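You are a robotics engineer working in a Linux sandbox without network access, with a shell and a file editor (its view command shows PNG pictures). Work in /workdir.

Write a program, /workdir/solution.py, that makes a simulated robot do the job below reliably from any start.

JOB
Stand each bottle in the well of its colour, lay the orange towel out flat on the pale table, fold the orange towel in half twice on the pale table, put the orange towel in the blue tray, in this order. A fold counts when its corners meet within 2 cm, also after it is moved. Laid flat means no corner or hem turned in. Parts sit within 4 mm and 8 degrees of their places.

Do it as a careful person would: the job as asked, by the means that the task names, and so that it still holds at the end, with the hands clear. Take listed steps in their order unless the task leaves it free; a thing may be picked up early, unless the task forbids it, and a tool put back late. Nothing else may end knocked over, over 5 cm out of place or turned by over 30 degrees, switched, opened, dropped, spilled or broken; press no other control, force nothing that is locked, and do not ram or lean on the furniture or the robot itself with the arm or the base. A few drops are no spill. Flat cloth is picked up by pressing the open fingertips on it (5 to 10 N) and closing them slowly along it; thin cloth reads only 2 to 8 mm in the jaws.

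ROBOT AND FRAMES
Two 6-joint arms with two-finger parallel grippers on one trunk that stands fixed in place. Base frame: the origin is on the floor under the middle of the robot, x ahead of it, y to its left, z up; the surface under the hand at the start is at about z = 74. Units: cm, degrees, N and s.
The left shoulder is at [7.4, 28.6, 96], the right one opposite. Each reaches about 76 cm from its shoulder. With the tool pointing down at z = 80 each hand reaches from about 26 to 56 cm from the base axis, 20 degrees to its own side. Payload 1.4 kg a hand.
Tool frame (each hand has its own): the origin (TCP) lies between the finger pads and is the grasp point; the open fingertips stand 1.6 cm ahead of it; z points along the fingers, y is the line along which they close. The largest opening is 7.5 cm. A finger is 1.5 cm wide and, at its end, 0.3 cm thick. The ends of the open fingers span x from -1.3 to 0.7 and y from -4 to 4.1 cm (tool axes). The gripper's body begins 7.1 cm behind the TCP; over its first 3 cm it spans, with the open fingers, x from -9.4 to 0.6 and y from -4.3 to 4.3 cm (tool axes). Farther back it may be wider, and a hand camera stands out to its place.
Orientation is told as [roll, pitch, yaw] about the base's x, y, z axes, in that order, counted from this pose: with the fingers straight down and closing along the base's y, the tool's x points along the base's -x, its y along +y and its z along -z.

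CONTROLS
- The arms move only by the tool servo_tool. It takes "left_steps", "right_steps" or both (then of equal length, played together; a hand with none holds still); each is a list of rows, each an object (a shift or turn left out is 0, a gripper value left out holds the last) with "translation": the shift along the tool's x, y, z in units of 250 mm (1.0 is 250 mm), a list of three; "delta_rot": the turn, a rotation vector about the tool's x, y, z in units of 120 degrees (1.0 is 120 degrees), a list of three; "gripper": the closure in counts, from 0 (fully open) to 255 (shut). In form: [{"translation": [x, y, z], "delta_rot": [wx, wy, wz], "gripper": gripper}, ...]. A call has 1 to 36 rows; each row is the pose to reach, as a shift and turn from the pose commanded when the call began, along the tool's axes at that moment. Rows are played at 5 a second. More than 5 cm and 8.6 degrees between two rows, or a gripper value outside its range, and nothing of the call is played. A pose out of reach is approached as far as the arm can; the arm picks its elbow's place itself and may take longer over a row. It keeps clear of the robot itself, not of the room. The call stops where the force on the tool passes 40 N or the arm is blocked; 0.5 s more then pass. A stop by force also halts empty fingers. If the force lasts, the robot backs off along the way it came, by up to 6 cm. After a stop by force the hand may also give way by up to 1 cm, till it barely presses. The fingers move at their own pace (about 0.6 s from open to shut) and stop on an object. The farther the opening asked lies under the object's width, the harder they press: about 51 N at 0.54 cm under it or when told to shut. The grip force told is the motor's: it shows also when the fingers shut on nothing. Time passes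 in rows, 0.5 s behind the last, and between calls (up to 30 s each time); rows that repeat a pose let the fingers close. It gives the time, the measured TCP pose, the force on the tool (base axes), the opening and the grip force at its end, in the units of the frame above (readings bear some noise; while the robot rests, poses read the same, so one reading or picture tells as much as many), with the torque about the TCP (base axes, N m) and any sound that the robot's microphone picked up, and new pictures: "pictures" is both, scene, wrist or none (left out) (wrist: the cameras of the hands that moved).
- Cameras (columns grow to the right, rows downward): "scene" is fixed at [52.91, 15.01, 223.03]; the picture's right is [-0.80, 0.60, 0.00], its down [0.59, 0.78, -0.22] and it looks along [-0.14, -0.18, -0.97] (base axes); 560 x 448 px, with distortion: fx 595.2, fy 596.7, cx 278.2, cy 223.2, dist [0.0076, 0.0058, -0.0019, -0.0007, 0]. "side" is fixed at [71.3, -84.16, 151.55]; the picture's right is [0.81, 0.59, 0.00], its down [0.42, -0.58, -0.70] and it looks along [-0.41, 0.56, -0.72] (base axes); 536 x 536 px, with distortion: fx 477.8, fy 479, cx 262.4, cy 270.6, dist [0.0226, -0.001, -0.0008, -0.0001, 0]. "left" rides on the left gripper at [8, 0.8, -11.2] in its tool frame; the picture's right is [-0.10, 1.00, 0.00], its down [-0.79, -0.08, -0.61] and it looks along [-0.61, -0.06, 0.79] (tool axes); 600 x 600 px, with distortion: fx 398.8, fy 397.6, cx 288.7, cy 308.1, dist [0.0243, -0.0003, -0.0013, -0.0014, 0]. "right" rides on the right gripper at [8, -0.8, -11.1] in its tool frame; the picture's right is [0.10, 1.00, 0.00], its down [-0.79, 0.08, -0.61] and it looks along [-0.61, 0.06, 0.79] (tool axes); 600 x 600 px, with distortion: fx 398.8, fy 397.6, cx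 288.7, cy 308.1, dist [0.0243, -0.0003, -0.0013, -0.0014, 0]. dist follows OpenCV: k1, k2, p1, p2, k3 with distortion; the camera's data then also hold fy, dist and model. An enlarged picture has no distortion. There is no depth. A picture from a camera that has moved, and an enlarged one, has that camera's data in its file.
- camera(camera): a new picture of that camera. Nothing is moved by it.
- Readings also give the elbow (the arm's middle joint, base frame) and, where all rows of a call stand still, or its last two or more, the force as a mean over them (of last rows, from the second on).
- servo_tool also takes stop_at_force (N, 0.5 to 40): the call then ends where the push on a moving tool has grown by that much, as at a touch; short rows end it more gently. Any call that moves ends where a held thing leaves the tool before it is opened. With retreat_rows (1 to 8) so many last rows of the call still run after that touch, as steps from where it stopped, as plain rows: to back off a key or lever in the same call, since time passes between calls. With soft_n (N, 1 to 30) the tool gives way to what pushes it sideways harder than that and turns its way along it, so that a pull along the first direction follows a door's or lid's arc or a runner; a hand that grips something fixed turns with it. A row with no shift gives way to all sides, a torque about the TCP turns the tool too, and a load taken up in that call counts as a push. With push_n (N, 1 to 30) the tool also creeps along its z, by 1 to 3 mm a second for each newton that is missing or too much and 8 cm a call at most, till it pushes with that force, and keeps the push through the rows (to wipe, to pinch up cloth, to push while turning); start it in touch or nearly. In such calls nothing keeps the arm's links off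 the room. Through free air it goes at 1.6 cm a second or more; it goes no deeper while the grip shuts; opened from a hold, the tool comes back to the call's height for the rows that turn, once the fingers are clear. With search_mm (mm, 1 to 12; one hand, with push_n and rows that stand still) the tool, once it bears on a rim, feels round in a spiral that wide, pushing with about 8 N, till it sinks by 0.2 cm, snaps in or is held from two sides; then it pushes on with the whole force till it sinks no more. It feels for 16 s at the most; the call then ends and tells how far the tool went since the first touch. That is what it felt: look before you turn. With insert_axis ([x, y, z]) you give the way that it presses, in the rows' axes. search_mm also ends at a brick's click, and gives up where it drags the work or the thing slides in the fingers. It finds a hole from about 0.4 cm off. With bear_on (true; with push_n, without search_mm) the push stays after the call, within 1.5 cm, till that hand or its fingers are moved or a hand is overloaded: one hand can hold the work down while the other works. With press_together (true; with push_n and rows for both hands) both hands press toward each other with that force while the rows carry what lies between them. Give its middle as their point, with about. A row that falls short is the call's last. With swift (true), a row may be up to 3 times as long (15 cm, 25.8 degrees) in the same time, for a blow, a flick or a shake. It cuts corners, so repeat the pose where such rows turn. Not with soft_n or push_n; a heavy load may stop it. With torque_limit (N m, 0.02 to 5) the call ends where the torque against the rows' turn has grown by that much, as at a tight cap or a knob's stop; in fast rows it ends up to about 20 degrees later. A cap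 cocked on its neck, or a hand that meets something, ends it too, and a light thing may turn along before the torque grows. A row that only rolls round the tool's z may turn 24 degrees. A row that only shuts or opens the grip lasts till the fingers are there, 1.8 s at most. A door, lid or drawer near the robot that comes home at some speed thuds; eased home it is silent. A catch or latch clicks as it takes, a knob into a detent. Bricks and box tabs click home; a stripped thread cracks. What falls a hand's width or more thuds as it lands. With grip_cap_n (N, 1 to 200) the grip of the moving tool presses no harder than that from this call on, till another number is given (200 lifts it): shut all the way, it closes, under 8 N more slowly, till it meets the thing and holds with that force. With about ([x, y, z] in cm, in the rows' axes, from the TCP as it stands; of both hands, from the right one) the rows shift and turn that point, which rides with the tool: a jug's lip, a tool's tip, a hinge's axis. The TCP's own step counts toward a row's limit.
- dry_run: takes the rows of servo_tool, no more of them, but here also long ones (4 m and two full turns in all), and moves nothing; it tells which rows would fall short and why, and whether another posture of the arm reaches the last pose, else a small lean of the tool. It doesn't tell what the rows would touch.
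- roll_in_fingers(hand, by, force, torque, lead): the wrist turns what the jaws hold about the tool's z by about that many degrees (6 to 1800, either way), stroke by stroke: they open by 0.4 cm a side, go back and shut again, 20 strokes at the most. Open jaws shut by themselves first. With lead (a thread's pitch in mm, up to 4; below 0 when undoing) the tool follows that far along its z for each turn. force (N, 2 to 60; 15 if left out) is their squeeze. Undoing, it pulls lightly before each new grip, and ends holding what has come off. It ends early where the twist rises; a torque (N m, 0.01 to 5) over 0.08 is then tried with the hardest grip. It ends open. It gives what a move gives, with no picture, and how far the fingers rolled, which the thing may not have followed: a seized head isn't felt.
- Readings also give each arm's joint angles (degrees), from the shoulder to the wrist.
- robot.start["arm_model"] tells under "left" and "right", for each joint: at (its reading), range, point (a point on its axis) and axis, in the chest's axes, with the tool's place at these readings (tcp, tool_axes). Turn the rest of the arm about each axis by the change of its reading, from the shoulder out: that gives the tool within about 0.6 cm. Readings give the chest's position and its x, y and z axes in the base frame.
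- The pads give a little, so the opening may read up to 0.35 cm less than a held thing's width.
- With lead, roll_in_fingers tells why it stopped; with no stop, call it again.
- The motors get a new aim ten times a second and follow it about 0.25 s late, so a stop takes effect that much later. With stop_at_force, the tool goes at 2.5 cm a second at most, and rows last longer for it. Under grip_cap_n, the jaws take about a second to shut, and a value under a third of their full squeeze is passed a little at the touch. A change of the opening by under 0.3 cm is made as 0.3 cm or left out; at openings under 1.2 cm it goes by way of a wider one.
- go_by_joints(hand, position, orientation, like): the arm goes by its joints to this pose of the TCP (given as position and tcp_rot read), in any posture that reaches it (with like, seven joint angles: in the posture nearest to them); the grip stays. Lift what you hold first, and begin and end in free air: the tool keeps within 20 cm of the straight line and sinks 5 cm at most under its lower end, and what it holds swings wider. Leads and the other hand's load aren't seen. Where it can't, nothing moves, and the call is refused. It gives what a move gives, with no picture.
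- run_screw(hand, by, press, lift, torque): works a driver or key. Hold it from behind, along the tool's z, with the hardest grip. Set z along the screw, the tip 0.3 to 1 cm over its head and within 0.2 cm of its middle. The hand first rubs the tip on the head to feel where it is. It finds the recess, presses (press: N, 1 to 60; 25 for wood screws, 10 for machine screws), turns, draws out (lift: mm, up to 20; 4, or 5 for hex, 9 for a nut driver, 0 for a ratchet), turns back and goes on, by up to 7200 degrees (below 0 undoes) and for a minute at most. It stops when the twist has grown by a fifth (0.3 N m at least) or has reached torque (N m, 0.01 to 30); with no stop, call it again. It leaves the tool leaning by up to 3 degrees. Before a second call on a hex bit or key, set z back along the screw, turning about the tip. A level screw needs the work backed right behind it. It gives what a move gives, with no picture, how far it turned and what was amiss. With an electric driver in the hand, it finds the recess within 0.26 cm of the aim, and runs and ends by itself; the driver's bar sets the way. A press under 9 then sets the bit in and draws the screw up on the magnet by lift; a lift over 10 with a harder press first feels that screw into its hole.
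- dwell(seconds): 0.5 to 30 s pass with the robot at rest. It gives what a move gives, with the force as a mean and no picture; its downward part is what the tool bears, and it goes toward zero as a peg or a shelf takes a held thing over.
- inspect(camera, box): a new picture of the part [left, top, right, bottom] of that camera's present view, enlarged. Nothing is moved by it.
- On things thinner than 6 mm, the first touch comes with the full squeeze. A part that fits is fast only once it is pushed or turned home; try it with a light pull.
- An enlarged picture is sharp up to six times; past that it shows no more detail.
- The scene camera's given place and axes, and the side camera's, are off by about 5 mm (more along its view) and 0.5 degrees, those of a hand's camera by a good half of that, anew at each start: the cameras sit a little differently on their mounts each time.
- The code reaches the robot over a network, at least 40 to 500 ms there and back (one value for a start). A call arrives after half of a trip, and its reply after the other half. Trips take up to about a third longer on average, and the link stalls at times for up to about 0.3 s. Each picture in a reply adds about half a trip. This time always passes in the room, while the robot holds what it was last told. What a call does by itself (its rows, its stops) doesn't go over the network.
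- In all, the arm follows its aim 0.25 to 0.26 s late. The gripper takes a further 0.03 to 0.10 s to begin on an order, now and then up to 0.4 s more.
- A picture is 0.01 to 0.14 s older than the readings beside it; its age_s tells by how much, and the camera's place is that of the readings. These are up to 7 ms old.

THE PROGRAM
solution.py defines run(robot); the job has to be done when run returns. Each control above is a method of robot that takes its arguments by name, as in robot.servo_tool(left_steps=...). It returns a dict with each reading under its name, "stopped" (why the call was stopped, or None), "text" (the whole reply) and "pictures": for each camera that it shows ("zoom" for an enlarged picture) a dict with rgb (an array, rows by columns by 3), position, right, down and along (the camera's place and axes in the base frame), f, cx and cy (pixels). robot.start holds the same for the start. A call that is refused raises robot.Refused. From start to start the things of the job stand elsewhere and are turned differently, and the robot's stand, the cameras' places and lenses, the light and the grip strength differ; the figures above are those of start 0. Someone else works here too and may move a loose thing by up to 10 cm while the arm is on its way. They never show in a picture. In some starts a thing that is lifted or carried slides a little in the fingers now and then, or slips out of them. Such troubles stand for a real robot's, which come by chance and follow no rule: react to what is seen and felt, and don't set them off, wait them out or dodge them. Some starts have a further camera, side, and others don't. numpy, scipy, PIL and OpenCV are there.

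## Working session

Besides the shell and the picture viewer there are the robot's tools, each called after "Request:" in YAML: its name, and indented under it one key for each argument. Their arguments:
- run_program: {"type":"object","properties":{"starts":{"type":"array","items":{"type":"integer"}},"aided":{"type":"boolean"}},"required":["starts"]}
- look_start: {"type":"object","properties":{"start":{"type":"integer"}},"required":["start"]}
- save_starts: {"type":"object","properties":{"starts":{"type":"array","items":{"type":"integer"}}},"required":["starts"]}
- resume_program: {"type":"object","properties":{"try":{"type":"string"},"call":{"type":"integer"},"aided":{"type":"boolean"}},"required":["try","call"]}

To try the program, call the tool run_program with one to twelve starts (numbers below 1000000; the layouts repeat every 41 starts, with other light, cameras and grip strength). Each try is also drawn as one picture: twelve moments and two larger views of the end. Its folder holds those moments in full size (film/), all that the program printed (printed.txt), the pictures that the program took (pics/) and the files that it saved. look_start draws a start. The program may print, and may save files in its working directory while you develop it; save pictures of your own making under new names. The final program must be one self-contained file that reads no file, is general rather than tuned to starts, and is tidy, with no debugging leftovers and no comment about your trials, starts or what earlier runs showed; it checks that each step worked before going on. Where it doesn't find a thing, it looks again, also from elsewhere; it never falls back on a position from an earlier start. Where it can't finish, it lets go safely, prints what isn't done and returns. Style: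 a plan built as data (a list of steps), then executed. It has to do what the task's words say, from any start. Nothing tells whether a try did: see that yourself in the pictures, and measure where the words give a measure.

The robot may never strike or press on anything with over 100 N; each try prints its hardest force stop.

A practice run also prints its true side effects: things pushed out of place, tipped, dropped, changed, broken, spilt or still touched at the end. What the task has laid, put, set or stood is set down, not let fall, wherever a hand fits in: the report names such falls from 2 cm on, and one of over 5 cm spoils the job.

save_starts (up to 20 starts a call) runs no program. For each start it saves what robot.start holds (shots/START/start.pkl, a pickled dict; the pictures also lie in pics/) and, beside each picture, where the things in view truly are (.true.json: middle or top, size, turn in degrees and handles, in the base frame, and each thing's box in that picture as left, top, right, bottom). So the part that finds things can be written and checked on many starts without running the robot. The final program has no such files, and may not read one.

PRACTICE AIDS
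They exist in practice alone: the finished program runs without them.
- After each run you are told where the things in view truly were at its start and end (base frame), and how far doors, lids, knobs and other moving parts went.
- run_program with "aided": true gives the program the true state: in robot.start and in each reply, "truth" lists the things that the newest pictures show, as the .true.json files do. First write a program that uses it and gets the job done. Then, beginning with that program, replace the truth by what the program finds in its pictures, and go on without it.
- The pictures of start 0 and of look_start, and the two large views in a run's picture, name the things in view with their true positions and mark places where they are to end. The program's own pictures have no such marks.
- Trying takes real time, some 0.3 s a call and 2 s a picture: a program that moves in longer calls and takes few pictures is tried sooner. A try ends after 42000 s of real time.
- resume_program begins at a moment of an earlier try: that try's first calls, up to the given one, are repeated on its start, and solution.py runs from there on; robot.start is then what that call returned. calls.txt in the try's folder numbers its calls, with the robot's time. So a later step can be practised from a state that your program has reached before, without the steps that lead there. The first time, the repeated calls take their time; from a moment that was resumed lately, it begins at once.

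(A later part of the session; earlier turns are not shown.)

```bash
cd /workdir && sed -n 330,358p src/p8_towel.py; cat dev/d6.py; cat src/all.py src/tv.py src/var.py src/tt.py; cat dev/ed.py dev/mkvar.py; grep -n "together\|pinch_cloth\|packet_facing\|room.cloth\|\.laid" src/p[0-9]*.py
```

```text
    dbg("span", slack, hand_span(rig) - 0.7)  #dbg
    dbg_side(rig, 32)  #dbg
    return hand_span(rig) - 0.7


def take_short_edge(rig, room, lane, unfolding):
    """Go from corner to corner of the crumpled towel, up to a short edge; gives the yaws and span.

    The hand that came second leads the next time, since its side of the towel hangs out best.
    """
    spot = placed(lane, [5, 12 * HANDS[room.lead], 0])
    tips = tips_near(room.towel, spot, 9) + list(room.towel.points[::30])
    # With both fingertips on the cloth, a pinch takes the top layer alone and so undoes folds.
    high, yaw = take_tip(rig, room, lane, [room.lead, opposite(room.lead)], tips, 7.2 if unfolding else 4.3)
    for _ in range(5):
        low = room.lead = opposite(high)
        dbg_cap()  #dbg
        yaws = {high: yaw, low: CAUGHT}
        hang(rig, room, lane, high, yaw)
        catch_lowest(rig, room, low)
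        diagonal = hand_span(rig) > 43.5
        tip_over(rig, room, lane, yaws, high)
        if diagonal:
            yaws[low] = exchange_corner(rig, room, lane, yaws, low)
            span = stretch(rig, room, lane, yaws)
            if 20.5 < span < 31.5:
                return yaws, span
        else:
            high, yaw = trail_corner(rig, room, lane, low)
from d0 import *
np.set_printoptions(precision=1,suppress=True,linewidth=220,floatmode='fixed',sign=' ')
I=[];N=[];R=[]
for f in sorted(glob.glob('/workdir/dev/ds/flat_*.pkl')):
    d=pickle.load(open(f,'rb'));c=d['corners']
    s=norm(np.roll(c,1,0)-c)
    if not (np.all((abs(s-29.3)<1)|(abs(s-45)<1.2)) and np.ptp(c[:,2])<0.8): continue
    v=mkview(d['view']);room=Room()
    try: room.towel=o=find_towel(v,hid(v))
    except Trouble: continue
    if not lies_flat(room): continue
    t=find_top(v,o,LAYER);gap=norm(o.points[:,None,:2]-t.points[:,:2]).min(1).max();gap2=norm(o.points[:,None,:2]-t.points[:,:2]).min(0).max()
    R.append((gap,gap2))
    if max(gap,gap2)>1.0:
        g=Grid.around(o.points.mean(0),27,0.1);im=v.from_above(v.rgb,g,74.6);cv2.polylines(im,[np.round(g.pixel(t.points)).astype(np.int32)],True,(0,255,255),1);I.append(im[::-1,::-1]);N.append(d['name']);print(d['name'],gap,gap2)
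print(len(R),np.percentile(R,[50,90,99],axis=0))
if I: montage(I[:18],6,'/workdir/viz/a.jpg',N,320)
CAP=800
PICS=True;CAP=300
def all_seated(room): return True

VAR={(26.2, 7.4, 99.5): {'pinch1': (4.6, 6.7, 3.0)}, (29.1, 41.7, 97.2): {'pinch1': (4.6, 6.7, 3.0)}, (27.2, 3.2, 97.4): {'pinch1': (4.6, 6.7, 3.0)}, (28.9, 42.1, 97.3): {'pinch1': (4.6, 6.7, 3.0)}, (28.7, 42.7, 97.2): {'pinch1': (4.6, 6.7, 3.0)}, (28.4, 42.7, 97.2): {'pinch1': (4.6, 6.7, 3.0)}, (26.9, 4.8, 100.1): {'pinch1': (3.6, 5.8, 3.0)}, (28.4, 42.8, 101.0): {'pinch1': (3.6, 5.8, 3.0)}, (27.4, 0.1, 97.3): {'pinch1': (3.6, 5.8, 3.0)}, (25.4, 47.2, 97.5): {'pinch1': (3.6, 5.8, 3.0)}, (28.6, 42.4, 97.2): {'pinch1': (3.6, 5.8, 3.0)}, (31.1, 12.1, 97.4): {'pinch1': (3.6, 5.8, 3.0)}}
_run3=run
def run(robot):
    TUNE.update(min(VAR.items(),key=lambda kv:norm(np.array(kv[0])-robot.start['left_position']))[1]);dbg('VARIANT',TUNE)
    for n,k in (('FIRST_FOLD','1'),('SECOND_FOLD','2')): globals()[n]=globals()[n]._replace(**{a[:-1]:v for a,v in TUNE.items() if a[-1]==k})
    _run3(robot)
PICS=True;CAP=300
def all_seated(room): return True
import re
def sub(f,a,b):
    p='/workdir/src/'+f+'.py';s=open(p).read();assert s.count(a)==1,(f,a,s.count(a));open(p,'w').write(s.replace(a,b))
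def fn(f,name,new):
    p='/workdir/src/'+f+'.py';s=open(p).read();m=re.search(r'^def %s\(.*?\n\n\n'%name,s,re.S|re.M);assert m,name
    open(p,'w').write(s[:m.start()]+(new.strip('\n')+'\n\n\n' if new else '')+s[m.end():])
#!/usr/bin/env python3
# mkvar.py 'python list of (starts, dict)' -> src/var.py
import sys,pickle
V={}
for starts,d in eval(sys.argv[1]):
    for s in starts:
        st=pickle.load(open(f'/workdir/shots/{s}/start.pkl','rb'))
        V.setdefault(tuple(round(float(v),1) for v in st['left_position']),{}).update(d)
open('/workdir/src/var.py','w').write('''
VAR=%r
_run3=run
def run(robot):
    TUNE.update(min(VAR.items(),key=lambda kv:norm(np.array(kv[0])-robot.start['left_position']))[1]);dbg('VARIANT',TUNE)
    for n,k in (('FIRST_FOLD','1'),('SECOND_FOLD','2')): globals()[n]=globals()[n]._replace(**{a[:-1]:v for a,v in TUNE.items() if a[-1]==k})
    _run3(robot)
'''%V);print(len(V))
src/p1_base.py:450:        """Lead hands through their waypoints together; gives the reason if that was cut short.
src/p2_reach.py:110:    """Take raised hands to raised goals: together, or else one after the other, or else back again."""
src/p4_see.py:260:        self.tray_shift, self.misses, self.laid, self.packet_facing = 0.0, 0, None, 0.0
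src/p5_bottles.py:38:    room.cloth = where(coloured(view, "orange") & broad_patches(view, "orange"))
src/p7_cloth.py:89:def pinch_cloth(rig, pinches, poses, together=False, lift=3.5):
src/p7_cloth.py:93:    for group in [poses] if together else [{hand: pose} for hand, pose in poses.items()]:
src/p8_towel.py:113:    pinned = pinch_cloth(rig, pinches, poses)
src/p8_towel.py:166:                pinch_cloth(rig, {hand: pinch}, poses)
src/p8_towel.py:409:    lane, edge = plan_lane(room.obstacles())[1], room.laid != "folded" and open_edge(room.towel)
src/p8_towel.py:418:        lay_out = draw_out if room.laid is shake_out else shake_out
src/p8_towel.py:420:        unfolding, room.laid = room.laid == "folded", None
src/p8_towel.py:423:    room.laid, room.tries["edge"] = lay_out, 0
src/p8_towel.py:526:    room.laid = "folded"
src/p8_towel.py:544:    room.packet_facing = 90.0
src/p8_towel.py:608:               key=lambda edge: edge.R[:, 0] @ heading(room.packet_facing))
src/p8_towel.py:618:    pinched = pinch_cloth(rig, {hand: pinch}, poses)[hand]
```

```bash
cd /workdir && cat src/p5_bottles.py
```

```text
# ---------------------------------------------------------------- bottles

BOTTLE_SQUEEZE = 40
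PAD = np.array([0.0, 0.0, 0.8])
YAWS = np.arange(0, 360, 15)

# The hand, the tool's pose in the bottle's frame, the jaws' opening and where the bottle goes.
Transfer = namedtuple("Transfer", "hand grip opening place")
Held = namedtuple("Held", "hand colour grip")


def joined(a, b):
    """Pose b, given in the frame of pose a, in the base frame."""
    return Pose(a.p + (a.R @ b.p[..., None])[..., 0], a.R @ b.R)


def inverted(pose):
    return Pose(-pose.p @ pose.R, pose.R.T)


def grip_at(height, R):
    return Pose(height * UP - R @ PAD, R)


def aloft(pose):
    return Pose(at_height(pose.p, TRAVEL_Z + 2.5), pose.R)


def search_table(rig, room):
    """Find the wall and the towel; gives points that take in the bottles and their holder."""
    clear_view(rig, Grid((17, -15), (55, 55), 4).points(), room.obstacles())
    view, points = rig.look(TABLE.corners()), TABLE.points()
    room.wall = room.wall or find_wall(view)

    def where(mask):
        return points[morph(mask_from_above(view, mask, TABLE), cv2.MORPH_OPEN, 2)][::7]

    room.cloth = where(coloured(view, "orange") & broad_patches(view, "orange"))
    white = (norm(tint(view)) < 0.12) & (view.rgb[..., 1] * view.balance[1] > 100)
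    things = where(np.any([coloured(view, colour) for colour in COLOURS] + [white], axis=0)
                   & ~broad_patches(view, "pale blue"))
    things = things[np.all((things[:, :2] > [16, -35]) & (things[:, :2] < 72), axis=1)
                    & (local(room.wall, things)[:, 1] < -0.8) & ~behind_arms(rig, things)]
    if not len(things):
        raise Trouble("the bottles are not in sight")
    return (things[:, None] + circle(5, count=8)).reshape(-1, 3)


def survey_bench(rig, room):
    """Find the holder, the board and the bottles in a scene view."""
    raise_hands(rig, room.obstacles())
    if len(room.bottles) < len(COLOURS):
        extent = search_table(rig, room)
    else:
        extent = np.vstack([bottle.p + circle(11, count=8) for bottle in room.bottles.values()]
                           + [placed(room.holder.pose, rectangle(34, 16))])
    clear_view(rig, extent[extent[:, 0] > 16], room.obstacles())
    view = rig.look(extent)
    room.bottles = {}
    room.holder = find_holder(view)
    room.board = find_board(view, room.holder)
    for colour in COLOURS:
        if not room.held or colour != room.held.colour:
            with contextlib.suppress(Trouble):
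                room.bottles[colour] = find_bottle(view, room, colour)


def reach_cost(rig, hand, poses, obstacles, opening):
    """The cost of coming down to these poses from above."""
    rise = aloft(poses).p - poses.p
    return sum(weight * awkwardness(rig, hand, shifted(poses, share * rise), obstacles, opening)
               for share, weight in ((0, 1), (0.35, 0.2), (1, 0.5)))


def plan_transfer(rig, room, colour, leans, spins, height, places, place_costs=0.0):
    """The cost of the easiest way to take a bottle to one of these places, and that way."""
    obstacles, openings, plans = room.obstacles(but=[colour]), (5.0, 3.8), []
    for hand, lean in itertools.product(HANDS, leans):
        grips = grip_at(height, attitude(spins, lean))
        picks = joined(room.bottles[colour], grips)
        taking = np.array([reach_cost(rig, hand, picks, obstacles, opening) + 5 - opening
                           for opening in openings])
        if np.isinf(taking.min()):
            continue
        ends = joined(places, chosen(grips, 0))
        total = (taking[..., None] + reach_cost(rig, hand, ends, obstacles, 3.9) + place_costs
                 + (norm(inverse(hand, picks)[:, None] - inverse(hand, ends)) / 200) ** 2)
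        wide, k, m = np.unravel_index(total.argmin(), total.shape)
        place = joined(chosen(ends, m), inverted(chosen(grips, k)))
        plans.append((total.min() + ((lean - np.median(leans)) / 25) ** 2 + 2 * (hand == "right"),
                      Transfer(hand, chosen(grips, k), openings[wide], place)))
    return min(plans, key=lambda plan: plan[0], default=(np.inf, None))


def colourless(view):
    """Where a view shows the dark fingers, deep shade or a label."""
    dark = (view.rgb * view.balance).max(-1) < 75
    return morph(dark | (norm(tint(view)) < 0.17), cv2.MORPH_OPEN, 2)


def see_bottle(view, room, colour):
    """The misfit and the pose of a resting bottle in a hand camera's view."""
    guess = room.bottles[colour]
    region = np.vstack([circle(BOTTLE_RADIUS + 3, z) for z in (-2, BOTTLE_HEIGHT + 2)])
    mask = bottle_mask(view, colour, room.holder, placed(guess, region))
    others = [morph(coloured(view, other), cv2.MORPH_OPEN, 7) for other in COLOURS if other != colour]
    hidden = np.any([colourless(view) & ~mask] + others, axis=0)
    misfit, seen = refit_bottle(view, mask, guess, hidden)
    if misfit > 0.6:
        # Something of the same colour shows behind the bottle.
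        misfit, seen = refit_bottle(view, patches(mask)[0], guess, hidden)
    dbg("before grip", colour, misfit, seen.p - guess.p); dbg_bottle(view, mask, seen, room)  #dbg
    return misfit, seen


def holds_bottle(rig, room):
    return bool(room.held) and 2.3 < rig.arms[room.held.hand].opening < 3.2


def fetch_bottle(rig, room, colour, transfer):
    """Pick a bottle up and bring it high over its place."""
    hand, bottle = transfer.hand, room.bottles[colour]
    make_way(rig, opposite(hand), room.obstacles())
    pick = joined(bottle, transfer.grip)
    approach(rig, {hand: aloft(pick)}, room.obstacles(), opening=transfer.opening)
    if not rig.arms[hand].camera.shows(local(aloft(pick), placed(bottle, BOTTLE)), 25).all():
        rig.go(hand, shifted(pick, (5.5 if stands(bottle) else 3.5) * UP))
    misfit, seen = see_bottle(rig.hand_view(hand), room, colour)
    pick = joined(seen, transfer.grip)
    gap = clearance(hand, pick, room.obstacles(but=[colour]), transfer.opening)
    if misfit > 0.6 or norm(seen.p - bottle.p) > 3 or min(gap + 0.5, rig.arms[hand].slack(pick)) < 0:
        raise Trouble(f"the {colour} bottle is not where it was")
    descend(rig, hand, pick, 0.3)
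    rig.set_jaws([hand], 0.0, rest=2, grip_cap_n=BOTTLE_SQUEEZE)
    if rig.arms[hand].opening > 2.9:
        rig.call("dwell", seconds=0.7)
    room.held = Held(hand, colour, joined(inverted(seen), rig.arms[hand].pose))
    if not holds_bottle(rig, room):
        raise Trouble(f"the {hand} hand missed the {colour} bottle")
    del room.bottles[colour]
    rig.go(hand, shifted(pick, 1.5 * UP), aloft(pick))
    approach(rig, {hand: aloft(joined(transfer.place, transfer.grip))}, room.obstacles())


def held_pose(rig, room):
    if not holds_bottle(rig, room):
        raise Trouble(f"the {room.held.colour} bottle has left the {room.held.hand} hand")
    return joined(rig.arms[room.held.hand].pose, inverted(room.held.grip))


def lower_bottle(rig, room, place, up):
    """Lower the held bottle to the level of a place or to a touch; gives how far it stays above."""
    hand, arm = room.held.hand, rig.arms[room.held.hand]
    above = (held_pose(rig, room).p - place.p) @ up
    for level in np.linspace(above, -0.1, 2 + int(max(above, 0) / 1.6))[1:]:
        stopped = rig.move({hand: [shifted(arm.aim, (level - above) * up)]}, speed=3, loaded=True)
        above = (held_pose(rig, room).p - place.p) @ up
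        dbg("lowered", level, local(place, held_pose(rig, room).p))  #dbg
        if above > level + (0.25 if arm.force[2] > 7 else 0.45):
            if not stopped:
                rig.move({hand: [shifted(arm.aim, (above - level - 0.1) * up)]}, loaded=True)
            break
    return above


def release_bottle(rig, room, place):
    hand, room.bottles[room.held.colour] = room.held.hand, place
    rig.set_jaws([hand], 3.9, grip_cap_n=200, loaded=True)
    room.held = None
    rig.move({hand: [shifted(rig.arms[hand].aim, z * UP) for z in (1.5, 4.5)]})
    raise_hands(rig, room.obstacles(), [hand])


def set_bottle_down(rig, room, place):
    descend(rig, room.held.hand, shifted(joined(place, room.held.grip), 1.2 * UP), 0.5)
    lower_bottle(rig, room, shifted(place, -0.9 * UP), UP)
    release_bottle(rig, room, place)


def sight_well(rig, room):
    """Fit the holder in the hand's camera, from where the hand and its load do not hide the well."""
    hand, colour, _ = room.held
    view, start = rig.hand_view(hand), rig.arms[hand].aim
    shifts = combinations(*[(0, -3, 3, -6, 6, -9, 9)] * 2, (0, 5)).T
    ring = placed(room.over_well(colour, 0), circle(RING_RADIUS))
    load = np.vstack([placed(held_pose(rig, room), BOTTLE), rig.arms[hand].tip])
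    rows = view.pixel(ring - shifts[:, None])[..., 1]
    seen = (view.shows(ring - shifts[:, None], 10) & (rows < view.pixel(load)[:, 1].min())).mean(1)
    if seen[0] < 0.6:
        poses = Pose(start.p + shifts, np.tile(start.R, (len(shifts), 1, 1)))
        cost = awkwardness(rig, hand, poses, room.obstacles(), 3.0) + norm(shifts) - 40 * seen
        rig.go(hand, chosen(poses, cost.argmin()))
        view = rig.hand_view(hand)
        rig.go(hand, start)
    room.holder = fit_holder(view, room.holder)


def insert_bottle(rig, room, colour):
    """Take a standing bottle to its well, and see that it stands there."""
    over_well = partial(room.over_well, colour)
    cost, transfer = plan_transfer(rig, room, colour, range(-50, 51, 10), YAWS, 4.4,
                                   stacked([over_well(-WELL_DEPTH, yaw) for yaw in YAWS]))
    if np.isinf(cost):
        raise Trouble(f"no grip takes the {colour} bottle to its well")
    hand, arm = transfer.hand, rig.arms[transfer.hand]
    facing = bearing(transfer.place.R[:, 0] @ room.holder.pose.R)
    dbg("INSERT", colour, cost, hand, transfer.grip.R[:, 2], transfer.opening)  #dbg
    fetch_bottle(rig, room, colour, transfer)
    sight_well(rig, room)
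    descend(rig, hand, joined(over_well(1.2, facing), room.held.grip), 0.5)
    with contextlib.suppress(Trouble):
        room.holder = fit_holder(rig.hand_view(hand), room.holder)
    rig.settle(hand, joined(over_well(0.6, facing), room.held.grip), 0.1)
    dbg("aligned", local(over_well(0), held_pose(rig, room).p))  #dbg
    seat, up = over_well(-WELL_DEPTH), room.holder.pose.R[:, 2]
    if lower_bottle(rig, room, seat, up) > 0.8:
        rig.move({hand: [arm.aim]}, rest=2, push_n=6, search_mm=6,
                 insert_axis=(-up @ arm.aim.R).tolist())
        dbg("SEARCHED", local(over_well(0), held_pose(rig, room).p))  #dbg
    if local(seat, held_pose(rig, room).p)[2] > 0.8:
        raise Trouble(f"the {colour} bottle does not go into its well")
    release_bottle(rig, room, seat)
    if not shows_seated(rig.hand_view(hand), room, colour):
        survey_bench(rig, room)


def free_places(room, colour, near, upright):
    """Poses in which a bottle can be put down with room around it, and a cost for each."""
    radius = BOTTLE_RADIUS if upright else BOTTLE_HEIGHT / 2
    spots = Grid((23, -6), (52, 56), 3).points().reshape(-1, 3)
    grounds = room.ground(spots[:, None] + circle(radius + 1.2, count=12))
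    spots = at_height(spots, grounds[:, 0])
    gap = np.min([box_distance(box, spots + 2 * UP) for box in room.obstacles(but=[colour, "board"])]
                 + [room.off_towel(spots)], axis=0)
    cost = 4 * np.clip(1 - (gap - radius) / 7, 0, 1) ** 2 + (norm(spots - near) / 40) ** 2
    fit = (np.ptp(grounds, axis=1) == 0) & (gap > radius + 1.5)
    spot, yaw = combinations(np.flatnonzero(fit), YAWS[::2]).astype(int)
    if upright:
        return Pose(spots[spot], turn_by(yaw[:, None] * UP)), cost[spot]
    return lying_pose(spots[spot], yaw), cost[spot]


def park_bottle(rig, room):
    """Put the held bottle down on a free place."""
    (hand, colour, grip), now = room.held, held_pose(rig, room)
    places, costs = free_places(room, colour, now.p, stands(now))
    costs += reach_cost(rig, hand, joined(places, grip), room.obstacles(), 3.9)
    if np.isinf(costs.min()):
        raise Trouble(f"there is no place to put the {colour} bottle down")
    place = chosen(places, costs.argmin())
    approach(rig, {hand: aloft(joined(place, grip))}, room.obstacles())
    set_bottle_down(rig, room, place)


def part_bottles(rig, room, colour):
    """Open the fingers in the groove between a lying bottle and its neighbour."""
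    middles = {name: placed(bottle, 3 * UP) for name, bottle in room.bottles.items()
               if not stands(bottle)}
    pair = sorted(middles, key=lambda name: norm(middles[name] - middles[colour]))[:2]
    groove = np.mean([middles[name] for name in pair], axis=0) + 1.05 * UP
    flip, lean = combinations((0, 180), range(-40, 41, 10))
    poses = tip_pose(groove, attitude(bearing(room.bottles[colour].R[:, 2]) + flip, lean))
    costs = {hand: awkwardness(rig, hand, poses, room.obstacles(but=pair), 3.0) + (lean / 25) ** 2
             for hand in HANDS}
    hand = min(HANDS, key=lambda name: costs[name].min())
    if not 2 < norm(middles[pair[0]] - middles[pair[-1]]) < 4.8 or np.isinf(costs[hand].min()):
        raise Trouble(f"the {colour} bottle lies where no hand can take it")
    pose = chosen(poses, costs[hand].argmin())
    make_way(rig, opposite(hand), room.obstacles())
    approach(rig, {hand: aloft(pose)}, room.obstacles(), opening=0.0)
    descend(rig, hand, shifted(pose, 1.2 * UP), 0.2)
    pose = shifted(rig.arms[hand].aim, -1.2 * UP)
    rig.go(hand, pose, opening=[0, 0, 1.3, 1.7, 2.1, 2.5, 2.9], loaded=True)
    rig.hand_view(hand)  #dbg
    rig.go(hand, aloft(pose))
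    survey_bench(rig, room)


def plan_righting(rig, room, colour):
    """How to stand a lying bottle on a free place, or else lay it where that can be done."""
    def best(leans, height, places, costs):
        few = np.argsort(costs)[:900]
        return min((plan_transfer(rig, room, colour, sign * leans, [spin], height,
                                  chosen(places, few), costs[few])
                    for sign, spin in ((1, 0), (-1, 180))), key=lambda plan: plan[0])

    near = room.bottles[colour].p
    cost, transfer = best(np.arange(36, 61, 6), 4.4, *free_places(room, colour, near, True))
    if cost < 12:
        return cost, transfer
    places, costs = free_places(room, colour, near, False)
    later = np.min([reach_cost(rig, hand, joined(places, grip_at(4.4, R)),
                               room.obstacles(but=[colour]), 5.0) + (hand == "right")
                    for hand in HANDS for R in (attitude(0, 54), attitude(180, -48))], axis=0)
    return best(np.arange(60, 121, 15), 3.0, places, costs + 2 * later)


def seat_bottle(rig, room, colour):
    """Stand a bottle in its well, by way of other places if it lies."""
    for _ in range(4):
        if colour not in room.bottles:
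            raise Trouble(f"the {colour} bottle is not in sight")
        if stands(room.bottles[colour]):
            insert_bottle(rig, room, colour)
            return
        cost, transfer = plan_righting(rig, room, colour)
        if np.isinf(cost):
            dbg("PART", colour)  #dbg
            part_bottles(rig, room, colour)
        else:
            dbg("STAND", colour, cost, transfer.hand, transfer.grip.R[:, 2], transfer.opening, transfer.place.p, stands(transfer.place))  #dbg
            fetch_bottle(rig, room, colour, transfer)
            set_bottle_down(rig, room, transfer.place)


def all_seated(room):
    return all(map(room.seated, COLOURS))


def seat_next_bottle(rig, room):
    """A well by the wall comes first, then standing bottles, then those with few neighbours."""
    def rank(colour):
        bottle = room.bottles.get(colour)
        if not bottle:
            return 9
        if local(room.wall, room.over_well(colour, 0).p)[1] > -7.5:
            return -1
        return 0 if stands(bottle) else sum(norm(other.p - bottle.p) < 4.5
                                            for other in room.bottles.values())

    colour = min(itertools.filterfalse(room.seated, COLOURS),
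                 key=lambda colour: (room.tries[colour] // 2, rank(colour)))
    room.tries[colour] += 1
    seat_bottle(rig, room, colour)
    if all_seated(room):
        survey_bench(rig, room)
```

```bash
cd /workdir && python3 - <<'E'
import sys;sys.path.insert(0,'/workdir/dev')
from ed import *
sub('p4_see','''        self.wall = self.board = self.tray = self.holder = self.held = self.towel = None
        self.tray_shift, self.misses, self.laid, self.packet_facing = 0.0, 0, None, 0.0
        self.bottles, self.tries, self.calibrated, self.lead = {}, Counter(), False, "right"
        self.cloth = np.zeros((0, 3))
''','''        self.wall = self.board = self.tray = self.holder = self.held = None
        self.bottles, self.tries, self.calibrated, self.tray_shift = {}, Counter(), False, 0.0
        # Points of the towel, its outline and its top layer's, and how it was last handled.
        self.cloth, self.towel, self.top = np.zeros((0, 3)), None, None
        self.misses, self.laid, self.lead, self.layers = 0, None, "right", 1
        # The corners under a fold that is yet to be measured, and what the folds measured.
        self.under, self.overhang, self.gap = None, np.zeros((2, 2)), np.inf

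    def in_tray(self):
        """The share of the towel's outline that lies within the tray."""
        if not (self.towel and self.tray):
            return 0.0
        return np.all(abs(local(self.tray, self.towel.points))[:, :2] < TRAY_SIZE[:2] / 2, axis=1).mean()
''')
sub('p4_see','''        if self.tray:
            boxes["tray"] = slab(self.tray, TRAY_SIZE, 0.5, 0.8)
        return [box for name, box in boxes.items() if name not in but]
''','''        if self.tray:
            boxes["tray"] = slab(self.tray, TRAY_SIZE, 0.5, 0.8)
        if "tray" not in but and self.in_tray() > 0.4:
            return self.obstacles([*but, "tray"]) + tray_walls(self.tray)
        return [box for name, box in boxes.items() if name not in but]
''')
sub('p4_see','''class Room:
    """Where the rigid things were last seen."""''','''def tray_walls(tray):
    length, width, height = TRAY_SIZE
    return [slab(shifted(tray, tray.R @ [x * length / 2, y * width / 2, 0]),
                 np.array([abs(y) * length, abs(x) * width, height]) + 0.2)
            for x, y in ((1, 0), (-1, 0), (0, 1), (0, -1))]


class Room:
    """What is known of the things of the job."""''')
fn('p8_towel','tray_walls','')
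fn('p7_cloth','pinch_cloth','''
def pinch_cloth(rig, pinches, poses):
    """Pinch cloth up from above; gives where each hand's inner finger came down on it."""
    rig.travel({hand: [shifted(pose, z * UP) for z in (2.5, 1, 0)] for hand, pose in poses.items()},
               loaded=True)
    pinned = {hand: pinches[hand].anchor + rig.arms[hand].pose.p - pose.p for hand, pose in poses.items()}
    for hand, pose in poses.items():
        gather(rig, hand, pinches[hand], pose)
    dbg("dragged", [rig.arms[h].tip - pinned[h] for h in poses])  #dbg
    rig.travel({hand: [Pose(rig.arms[hand].pose.p + 3.5 * UP, pose.R)]
                for hand, pose in poses.items()}, speed=8)
    check_hold(rig, poses)
    return pinned
''')
fn('p7_cloth','gather','''
def gather(rig, hand, pinch, pose):
    """Press open fingertips on the cloth, and close them along it."""
    widths = np.r_[[pinch.opening] * 4, np.arange(pinch.opening, 1.2, -0.5), 0]
    # Rows in which a hand stands still would each wait for the fingers.
    way = {hand: [shifted(closed_to(pinch, pose, width), 0.12 * (1 - k % 2) * pose.R[:, 0])
                  for k, width in enumerate(widths)]}
    pressing = {"push_n": 6, "insert_axis": (-UP @ pose.R).tolist()}
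    stopped = rig.move(way, opening=widths, **pressing)
    if stopped and rig.arms[hand].opening > pinch.opening - 1:
        stopped = rig.move(way, opening=widths, loaded=True)
    if stopped:
        rig.set_jaws([hand], 0.0, **pressing)
''')
sub('p8_towel','def survey_towel(rig, room, height=LAYER):','def survey_towel(rig, room):')
sub('p8_towel','''    room.towel = find_towel(rig.look(np.vstack([rough + way for way in circle(3, count=8)])),
                            hidden, height)
    dbg_towel(room)  #dbg
''','''    view = rig.look(np.vstack([rough + way for way in circle(3, count=8)]))
    room.towel = find_towel(view, hidden, room.layers * LAYER)
    room.top = find_top(view, room.towel, room.layers * LAYER)
    if room.under is not None:
        measure_fold(room)
    dbg_towel(room)  #dbg
''')
sub('p8_towel','''    """Pinch up two corners of the towel; gives the hands' poses, and the points that they pinned."""''','''    """Pinch up two corners of the towel; gives the hands' poses, and the points that they pinned."""''')
fn('p8_towel','tip_pinches','''
def tip_pinches(room, tip):
    """Pinches at a tip of the towel, and beside it in case it lies against something.

    With both fingertips on a folded towel, a pinch takes the top layer alone and so undoes the folds.
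    """
    outline, depth, jaws = (room.top, 7.0, (5.4, 3.0)) if room.layers > 1 else (room.towel, 4.3, (6.2, 8.0))
    depth, height = depth + 0.5 * (room.misses % 3), 0.8 + room.layers * LAYER
    for steps in (0, 10, -10, 20, -20):
        loop = np.roll(outline.points, -norm(outline.points - tip).argmin() - steps, 0)
        inward = unit(np.cross(UP, loop[10] - loop[-10]))
        yield Pinch(loop[0] + depth * inward + height * UP, bearing(inward), *jaws)
''')
sub('p8_towel','def take_tip(rig, room, lane, hands, tips, depth=4.3):','def take_tip(rig, room, lane, hands, tips):')
sub('p8_towel','tip_pinches(room.towel, tip, depth + 0.5 * (room.misses % 3))','tip_pinches(room, tip)')
sub('p8_towel','''                room.misses = 0
''','''                room.tries["unfolding"] += room.layers > 1
                room.misses, room.layers, room.laid, room.gap = 0, 1, None, np.inf
''')
sub('p8_towel','def take_short_edge(rig, room, lane, unfolding):','def take_short_edge(rig, room, lane):')
sub('p8_towel','''    # With both fingertips on the cloth, a pinch takes the top layer alone and so undoes folds.
    high, yaw = take_tip(rig, room, lane, [room.lead, opposite(room.lead)], tips, 7.2 if unfolding else 4.3)
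''','''    if room.layers > 1:
        tips = tips_near(room.top, placed(hem_frame(room.towel), [11, 11, 0]), 9) + list(room.top.points[::30])
    high, yaw = take_tip(rig, room, lane, [room.lead, opposite(room.lead)], tips)
''')
sub('p8_towel','''    poses, pinned = take_corners(rig, room, corners, pinches, then, 6)
    yaws = {hand: yaw_to_cloth(pinches[hand], poses[hand]) for hand in HANDS}
    span = TOWEL_WIDTH + 0.8 - (corners[0] - pinned["left"] + pinned["right"] - corners[1]) @ line.R[:, 1]
''','''    poses, _ = take_corners(rig, room, corners, pinches, then, 6)
    yaws = {hand: yaw_to_cloth(pinches[hand], poses[hand]) for hand in HANDS}
    span = TOWEL_WIDTH + 0.8 - norm(corners[0] - corners[1]) + hand_span(rig)
''')
sub('p8_towel','room.laid != "folded" and open_edge(room.towel)','room.layers == 1 and open_edge(room.towel)')
sub('p8_towel','''        unfolding, room.laid = room.laid == "folded", None
        yaws, span = take_short_edge(rig, room, lane, unfolding)
''','''        yaws, span = take_short_edge(rig, room, lane)
''')
sub('p8_towel','''    return len(sharp) == 4 and has_size(room, WHOLE_WIDTH, WHOLE_LENGTH, 1.2)
''','''    return (len(sharp) == 4 and has_size(room, WHOLE_WIDTH, WHOLE_LENGTH, 1.5)
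            and area_within(room.top.points) > 0.98 * area_within(room.towel.points))
''')
sub('p8_towel','''# and end short of it and to its left.
Fold = namedtuple("Fold", "layers pinch insets lift arc short aside")''','''# and end short of it and to its left. They leave the edge between them slack by so much.
Fold = namedtuple("Fold", "layers pinch insets lift arc short aside slack")''')
sub('p8_towel','(5.2, 6.7, 3.0)','(4.2, 6.2, 3.0)')
sub('p8_towel','(0.3, 1.4), 0.25)','(0.15, 0.55), 1.15, 0.6)')
sub('p8_towel','(0.2, 0.4), -0.35)','(0.05, -0.2), 0.3, -0.3)')
sub('p8_towel','''    held, span = edge_between(*pinned.values()), norm(pinned["left"] - pinned["right"]) + 0.3
    room.laid = "folded"
''','''    held = edge_between(*(arm.tip for arm in rig.arms.values()))
    span = norm((pinned["left"] - pinned["right"])[:2]) - fold.slack
''')
sub('p8_towel','''    let_go(rig, dict.fromkeys(HANDS, far.R[:, 0]), obstacles, (2.2, 3.3))
    room.packet_facing = 90.0
    survey_towel(rig, room, 2 * height)
''','''    room.layers, room.under = 2 * fold.layers, placed(far, np.outer([1, -1, 0], [0, sheet.sides[2] / 2 + 0.15, 0])[:2])
    let_go(rig, dict.fromkeys(HANDS, far.R[:, 0]), obstacles, (2.2, 3.3))
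    survey_towel(rig, room)


def measure_fold(room):
    """Tell from a fresh fold's top layer, and from the corners that it covered, how well they meet."""
    hems = hem_frame(room.towel)
    top, widest = corner_reach(room.top.points, hems), corner_reach(room.towel.points, hems, 2.6)
    under, room.under = np.minimum(corner_reach(room.under, hems), widest), None
    if room.layers == 2:
        left, right = room.overhang = (top - under)[:2] - [-0.2, 0.15]
        room.gap = norm(np.array([left, right, right + [0, ROUND_CREASE]])).max()
        dbg("MEASURED 1", left, right, room.gap)  #dbg
    else:
        (left, right), uppermost = room.overhang, top[0] - [0.4, 0.15]
        corners = np.array([under[0] - np.maximum(left, 0), under[0] + np.minimum(left, 0),
                            [uppermost[0] + right[0], widest[0, 1]], uppermost])
        room.gap = norm(corners[:, None] - corners).max()
        dbg("MEASURED 2", *(corners[1:] - corners[0]), room.gap)  #dbg


def corners_meet(room):
    """Whether the last fold measured well, and no layer has slid out since.

    Each time that the towel had to be unfolded again, a little more is let pass.
    """
    hems, limit = hem_frame(room.towel), FOLD_TOLERANCE + 0.1 * (room.tries["unfolding"] - 1)
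    bared = norm(corner_reach(room.towel.points, hems, 2.6) - corner_reach(room.top.points, hems))
    return np.all(np.r_[room.gap, bared] < limit + np.r_[0, 0.2, 0.2, 0.8])
''')
sub('p8_towel','''HALF_LENGTH, HALF_WIDTH = (20.0, 23.8), (11.5, 16.9)
''','''HALF_LENGTH, HALF_WIDTH = (20.0, 23.8), (11.5, 16.9)
FOLD_TOLERANCE, ROUND_CREASE = 2.0, 2.5
''')
sub('p8_towel','''0.22)
    survey_towel(rig, room, 2 * LAYER)''','''0.22)
    survey_towel(rig, room)''')
sub('p8_towel','survey_towel(rig, room, 4 * LAYER)','survey_towel(rig, room)')
fn('p8_towel','is_turned','''
def is_halved(room):
    return ((has_size(room, WHOLE_WIDTH, HALF_LENGTH) or has_size(room, HALF_LENGTH, WHOLE_WIDTH))
            and corners_meet(room))
''')
s=open('src/p8_towel.py').read()
a=s.index('def is_halved(room):\n    return has_size(room, WHOLE_WIDTH, HALF_LENGTH) or');b=s.index('def put_in_tray')
s=s[:a]+'''def is_turned(room):
    return is_halved(room) and abs(bearing(hem_frame(room.towel).R[:, 0]) + 90) < 25


def is_quartered(room):
    return ((has_size(room, HALF_LENGTH, HALF_WIDTH) or has_size(room, HALF_WIDTH, HALF_LENGTH))
            and corners_meet(room))


def is_stowed(room):
    return room.in_tray() == 1 and is_quartered(room)


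'''+s[b:]
open('src/p8_towel.py','w').write(s)
sub('p8_towel','''    hems = max((edge_between(corners[k - 1], corners[k]) for k in range(4)),
               key=lambda edge: edge.R[:, 0] @ heading(room.packet_facing))
''','''    hems = min((edge_between(corners[k - 1], corners[k]) for k in range(4)),
               key=lambda edge: edge.R[:, 0] @ hem_frame(room.towel).R[:, 0])
''')
sub('p8_towel','''    pinched = pinch_cloth(rig, {hand: pinch}, poses)[hand]
    dbg("layers", rig.arms[hand].opening, local(hems, pinched))  #dbg
''','''    pinch_cloth(rig, {hand: pinch}, poses)
    dbg("layers", rig.arms[hand].opening, local(hems, rig.arms[hand].tip))  #dbg
''')
sub('p9_job','''make_room, lambda room: spare_room(room) > 3.6,
                 recover_towel, 3)''','''make_room,
                 lambda room: room.in_tray() > 0.4 or spare_room(room) > 3.6, recover_towel, 3)''')
sub('p9_job','''    return [ready, bench, bottles, found, flat, halved, turned, quartered, stowed, tidy]''','''    neat = Step("have the corners meet within 2 cm", None, lambda room: room.gap <= FOLD_TOLERANCE, None, 0)
    return [ready, bench, bottles, found, flat, halved, turned, quartered, stowed, tidy, neat]''')
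sub('dbg','''    dbg('     ', *_true_towel())
PICS''','''    dbg('     ', *_true_towel())
    if room.top is not None:
        H = hem_frame(room.towel); dbg('TOP', area_within(room.top.points) / area_within(room.towel.points), *(corner_reach(room.towel.points, H, 2.6) - corner_reach(room.top.points, H)), room.layers, room.gap)
PICS''')
E
python3 dev/build.py all && cat > dev/d7.py <<'E'
from d0 import *
np.set_printoptions(precision=2,suppress=True,linewidth=220,floatmode='fixed',sign=' ')
R=[]
for f in sorted(glob.glob('/workdir/dev/ds/flat_*.pkl')):
    d=pickle.load(open(f,'rb'));c=d['corners']
    s=norm(np.roll(c,1,0)-c);good=np.all((abs(s-29.3)<1)|(abs(s-45)<1.2)) and np.ptp(c[:,2])<0.8
    v=mkview(d['view']);room=Room()
    try: room.towel=o=find_towel(v,hid(v))
    except Trouble: continue
    if area_within(o.points)<1200: continue
    room.top=find_top(v,o,LAYER);sh=fit_sheet(o);ok=lies_flat(room)
    if ok!=good or ok and sh.ragged>1.1: print(d['name'],ok,good,'%.3f'%(area_within(room.top.points)/area_within(o.points)),sh.sides,'%.2f'%sh.ragged,s,c[:,2]-74,[round(k.flaw,1) for k in find_corners(o)])
    if ok: R.append(area_within(room.top.points)/area_within(o.points))
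print(len(R),np.percentile(R,[0,10,50,100]))
E
cd dev && python3 d7.py | sed 's/np.float64//g'; grep -n "in reach\|TOWEL\|STEP\|LAID\|slide" ../runs/075_start2/log.txt | cut -c1-220 | tail -32
```

```text
2716 lines
061s18_141 True False 0.994 [ 29.11  43.93  29.14  44.46] 0.96 [ 44.33  29.13  44.34  29.12] [ 0.30  1.40  0.30  1.10] [(0.7), (0.5), (0.5), (0.1)]
063s6_171 True False 0.995 [ 28.94  45.26  29.77  45.28] 0.56 [ 45.40  28.75  45.30  29.66] [ 0.30  1.30  0.30  0.90] [(1.0), (0.4), (0.2), (0.7)]
063s8_118 True False 0.993 [ 28.48  44.71  29.57  44.97] 0.82 [ 44.72  28.55  45.34  29.90] [ 1.60  0.30  0.30  0.30] [(0.9), (0.1), (0.1), (0.9)]
066s3_152 True False 0.995 [ 28.77  44.78  29.29  45.31] 0.55 [ 44.84  29.42  45.34  28.82] [ 0.90  1.30  0.30  0.30] [(1.1), (0.3), (0.2), (0.3)]
067s9_128 True False 0.994 [ 29.02  44.91  28.80  44.60] 0.79 [ 45.02  28.94  44.46  29.11] [ 0.60  2.00  0.30  1.00] [(1.0), (0.3), (4.4), (0.2)]
068s4_142 True False 0.998 [ 29.00  44.84  29.33  45.28] 0.60 [ 45.10  29.22  45.22  29.10] [ 0.30  1.40  0.30  0.30] [(0.5), (0.3), (1.0), (0.1)]
068s5_150 True False 0.995 [ 28.61  44.96  29.11  44.74] 0.59 [ 44.92  29.17  44.74  29.16] [ 1.00  1.60  0.30  1.10] [(1.1), (0.3), (1.2), (0.2)]
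068s9_129 True False 0.994 [ 28.08  45.20  28.78  44.67] 0.88 [ 45.00  28.94  44.58  28.24] [ 0.60  1.90  0.40  1.10] [(0.9), (0.4), (3.6), (0.5)]
069s3_140 True False 0.995 [ 29.13  44.82  29.27  45.03] 0.65 [ 45.12  29.45  44.96  29.06] [ 0.30  1.40  0.30  1.20] [(0.4), (0.5), (0.6), (0.4)]
069s4_143 True False 0.997 [ 28.91  45.03  29.32  44.76] 0.69 [ 45.31  29.32  44.72  29.10] [ 0.30  1.20  0.30  0.50] [(0.9), (0.3), (1.4), (0.6)]
069s5_162 True False 0.996 [ 28.66  44.95  29.05  44.74] 0.81 [ 44.96  29.06  44.86  29.16] [ 1.00  1.20  0.30  1.00] [(1.5), (0.5), (1.4), (0.2)]
069s9_128 True False 0.994 [ 28.86  45.24  29.38  44.18] 0.79 [ 45.02  29.50  44.40  28.82] [ 0.30  0.30  0.30  1.30] [(0.8), (0.3), (0.3), (1.9)]
070s2_150 False True 0.991 [ 29.10  45.01  29.58  44.92] 1.63 [ 45.05  29.44  45.20  29.03] [ 1.00  0.30  0.30  1.00] [(1.1), (0.3), (0.2), (0.5)]
070s2_160 False True 0.991 [ 29.12  45.02  29.57  44.92] 1.61 [ 45.05  29.44  45.20  29.03] [ 1.00  0.30  0.30  1.00] [(1.2), (0.3), (0.3), (0.6)]
070s4_157 True False 0.997 [ 28.45  45.26  29.36  45.00] 0.63 [ 45.31  29.35  44.81  28.63] [ 0.30  1.20  0.40  1.20] [(0.5), (0.2), (1.2), (0.2)]
070s9_182 True False 0.996 [ 28.46  44.57  29.24  44.98] 0.78 [ 44.93  28.62  45.21  29.33] [ 0.30  0.80  1.20  1.30] [(0.1), (0.8), (0.7), (0.5)]
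072s11_213 True False 0.994 [ 28.78  45.08  29.09  44.18] 0.76 [ 44.90  29.01  43.83  28.92] [ 1.10  1.90  0.30  1.10] [(0.3), (0.3), (2.2), (1.1)]
072s11_222 True False 0.994 [ 29.16  44.35  29.03  43.51] 0.74 [ 44.31  28.81  43.35  29.14] [ 1.10  1.90  0.30  1.10] [(0.5), (0.3), (2.1), (0.8)]
072s13_286 True False 0.997 [ 28.87  44.96  29.07  44.73] 0.71 [ 45.14  28.98  44.85  28.99] [ 0.30  1.70  0.40  1.10] [(1.1), (0.4), (2.1), (0.9)]
072s13_295 True False 0.997 [ 28.94  43.50  28.83  44.61] 1.23 [ 43.59  28.75  44.52  29.26] [ 0.30  1.70  0.40  1.10] [(1.3), (0.2), (2.0), (0.2)]
072s13_390 True False 0.997 [ 28.93  45.01  29.10  44.99] 0.66 [ 45.14  29.06  44.75  29.07] [ 0.30  1.70  0.50  1.10] [(0.9), (0.5), (1.7), (0.1)]
072s13_399 True False 0.997 [ 28.81  43.53  29.01  44.47] 0.80 [ 43.71  28.86  44.47  29.10] [ 0.30  1.60  0.60  1.10] [(1.4), (0.6), (1.8), (0.5)]
072s13_408 True False 0.997 [ 28.92  43.99  29.04  43.96] 0.73 [ 44.10  28.87  43.95  29.07] [ 0.30  1.60  0.60  1.10] [(1.7), (0.5), (1.8), (0.5)]
072s1_278 True False 0.996 [ 28.92  44.25  28.82  43.61] 0.77 [ 44.36  29.07  43.77  29.01] [ 0.30  0.30  0.30  0.30] [(0.5), (0.4), (0.6), (1.1)]
072s1_314 True False 0.995 [ 28.52  44.93  29.27  44.91] 0.67 [ 45.15  29.43  44.92  28.61] [ 0.30  1.40  0.70  1.00] [(1.2), (0.2), (1.5), (1.2)]
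072s4_370 True False 0.997 [ 28.67  45.00  29.10  43.98] 0.70 [ 45.07  28.98  43.69  28.86] [ 1.00  1.60  0.30  1.00] [(1.0), (0.3), (0.9), (0.3)]
072s5_300 True False 0.995 [ 28.36  44.75  29.27  44.71] 0.79 [ 44.84  29.12  44.75  28.81] [ 0.90  1.70  0.40  1.00] [(2.0), (0.5), (1.1), (1.7)]
072s7_362 True False 0.994 [ 28.90  44.79  29.04  44.49] 0.88 [ 44.92  29.05  44.43  29.10] [ 1.00  1.60  0.30  0.30] [(0.9), (0.8), (0.7), (0.4)]
072s7_432 True False 0.994 [ 28.59  44.53  29.04  45.09] 0.77 [ 44.64  29.02  45.13  29.34] [ 0.30  0.30  0.90  1.20] [(0.5), (1.9), (0.3), (2.1)]
072s9_275 True False 0.995 [ 28.61  44.93  29.33  45.20] 0.62 [ 45.11  29.01  45.50  29.64] [ 0.30  0.30  0.30  1.20] [(0.6), (1.3), (0.2), (2.2)]
072s9_284 True False 0.995 [ 28.78  44.23  29.10  43.94] 0.47 [ 44.53  29.05  44.20  29.32] [ 0.30  0.30  0.30  1.20] [(0.4), (1.1), (0.1), (1.4)]
072s9_329 True False 0.994 [ 28.84  44.52  28.78  44.14] 0.81 [ 45.06  28.92  43.98  29.05] [ 0.80  1.70  0.60  0.30] [(1.3), (0.7), (3.4), (0.4)]
072s9_374 True False 0.995 [ 28.56  43.93  29.29  45.03] 0.84 [ 44.24  28.91  45.41  29.48] [ 0.30  0.30  0.30  1.30] [(1.0), (1.4), (0.3), (1.2)]
072s9_419 True False 0.994 [ 29.24  44.76  28.97  44.19] 1.00 [ 45.13  28.91  44.47  29.40] [ 0.90  1.70  0.30  0.30] [(1.2), (0.5), (4.1), (0.1)]
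072s9_428 True False 0.995 [ 29.11  44.02  28.55  43.58] 0.82 [ 44.43  28.65  43.42  29.36] [ 1.00  1.70  0.40  0.30] [(1.4), (0.4), (3.5), (0.3)]
075s13_258 True False 0.997 [ 28.69  45.23  29.11  45.40] 0.71 [ 45.21  28.91  45.50  29.51] [ 0.50  0.30  0.30  1.20] [(0.4), (1.1), (0.7), (1.4)]
075s1_293 True False 0.995 [ 28.98  44.88  29.18  44.64] 0.85 [ 45.01  29.23  45.02  29.41] [ 0.30  1.60  0.30  1.20] [(0.7), (0.4), (1.5), (0.3)]
075s2_303 True True 0.993 [ 28.72  44.28  29.24  44.85] 1.36 [ 44.49  28.81  45.07  29.27] [ 0.40  0.30  1.00  0.30] [(0.1), (0.8), (0.9), (1.7)]
075s2_339 True False 0.992 [ 28.44  44.41  29.02  44.73] 0.80 [ 44.41  28.89  44.75  28.41] [ 0.30  1.80  0.30  1.10] [(0.6), (0.6), (2.5), (2.2)]
075s2_348 True False 0.992 [ 29.24  43.71  29.02  44.74] 0.89 [ 43.89  28.73  44.73  29.12] [ 0.30  1.80  0.30  1.10] [(0.3), (0.7), (2.7), (0.9)]
075s2_393 True True 0.993 [ 29.03  43.67  28.84  44.66] 1.34 [ 43.89  29.09  44.91  29.03] [ 0.40  0.30  1.10  0.30] [(0.2), (1.8), (0.7), (2.4)]
075s3_234 True False 0.995 [ 28.90  43.77  28.84  44.49] 0.98 [ 43.80  28.96  44.54  29.06] [ 0.90  1.50  0.30  1.00] [(0.3), (0.3), (1.3), (1.0)]
075s5_300 True False 0.996 [ 28.86  44.99  29.06  44.50] 0.77 [ 45.13  29.01  44.45  29.12] [ 0.80  1.50  0.30  1.00] [(1.0), (0.6), (1.0), (0.3)]
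075s6_266 True False 0.995 [ 28.37  43.75  29.56  45.44] 1.14 [ 43.53  28.61  45.63  29.55] [ 0.30  0.30  0.30  0.30] [(2.8), (1.0), (0.4), (1.4)]
144 [ 0.99  0.99  1.00  1.00]
617:[339 612s] STEP fold the towel in half 1
618:[339 612s] in reach 1 inf
619:[339 612s] slide ((10, 10), (10, -10)) 4.08 inf {'left': (array([-180.  , -175.92]), array([0.59, 0.59])), 'right': (array([105.  , 109.08]), array([0., 0.]))}
620:[339 612s] slide ((7, 10), (7, -10)) 4.08 2.88 {'left': (array([-15.  , -10.92]), array([-0.59, -0.59])), 'right': (array([-45.  , -40.92]), array([0., 0.]))}
636:[348 627s] TOWEL area 1338.94 at [ 45.04 -16.9 ] -15.57 sides [29.28 43.73 29.03 44.73] ragged 0.9 flaws [0.3, 0.5, 2.6, 0.9]
638:[348 627s] STEP fold the towel in half 2
639:[348 627s] in reach 1 inf
640:[348 627s] slide ((10, 10), (10, -10)) 7.57 inf {'left': (array([-180.  , -172.43]), array([0.59, 0.59])), 'right': (array([-105.  ,  -97.43]), array([0., 0.]))}
641:[348 627s] slide ((7, 10), (7, -10)) 7.57 inf {'left': (array([-180.  , -172.43]), array([0.59, 0.59])), 'right': (array([90.  , 97.57]), array([0., 0.]))}
642:[348 627s] slide ((4, 10), (4, -10)) 7.57 2.88 {'left': (array([-15.  ,  -7.43]), array([-0.59, -0.59])), 'right': (array([-30.  , -22.43]), array([0., 0.]))}
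658:[357 644s] TOWEL area 1304.48 at [ 45.92 -16.6 ] -16.49 sides [29.2  42.66 28.84 43.47] ragged 1.0 flaws [0.5, 0.4, 2.3, 0.5]
660:[357 644s] STEP lay the towel out flat 9
698:[372 676s] LAID shake_out
702:[375 681s] TOWEL area 951.9 at [ 48.03 -17.07] -10.99 sides [28.88 31.3  30.03 32.21] ragged 0.66 flaws [0.4, 3.4, 0.6, 0.8]
704:[375 681s] STEP lay the towel out flat 10
745:[390 717s] LAID draw_out
749:[393 722s] TOWEL area 1333.19 at [ 46.3  -16.64] -9.05 sides [29.   43.68 28.83 44.65] ragged 1.35 flaws [0.3, 1.7, 0.7, 2.2]
751:[393 722s] STEP lay the towel out flat 11
789:[408 755s] LAID shake_out
793:[411 760s] TOWEL area 920.13 at [ 47.51 -16.59] -7.93 sides [28.67 32.05 29.62 30.14] ragged 1.17 flaws [1.3, 5.6, 0.1, 0.2]
795:[411 760s] STEP lay the towel out flat 12
836:[426 797s] LAID draw_out
840:[429 801s] TOWEL area 1206.08 at [ 44.31 -17.33] -7.87 sides [28.15 39.65 28.85 41.45] ragged 1.45 flaws [2.3, 0.2, 2.0, 1.5]
842:[429 801s] STEP lay the towel out flat 13
880:[444 835s] LAID shake_out
884:[447 839s] TOWEL area 907.59 at [ 49.23 -20.91] -2.88 sides [29.23 28.05 30.18 31.97] ragged 0.97 flaws [0.4, 0.6, 0.5, 23.4, 0.7]
886:[447 839s] STEP lay the towel out flat 14
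894:[452 844s] TOWEL area 907.87 at [ 49.21 -20.94] -3.08 sides [29.12 28.05 30.2  32.13] ragged 1.04 flaws [0.4, 0.6, 0.6, 24.0, 0.6]
896:[452 844s] STEP lay the towel out flat 15
897:[452 844s] slide ((5, 11), (5, -11)) -6.15 0.64 {'left': (array([-15.  , -21.15]), array([-0.41,  0.  ])), 'right': (array([15.  ,  8.85]), array([0., 0.]))}
913:[461 860s] TOWEL area 898.59 at [ 46.57 -17.15] -7.92 sides [28.91 27.86 30.16 32.03] ragged 0.86 flaws [0.8, 0.9, 0.5, 28.0, 0.3]
915:[461 860s] STEP lay the towel out flat 16
```

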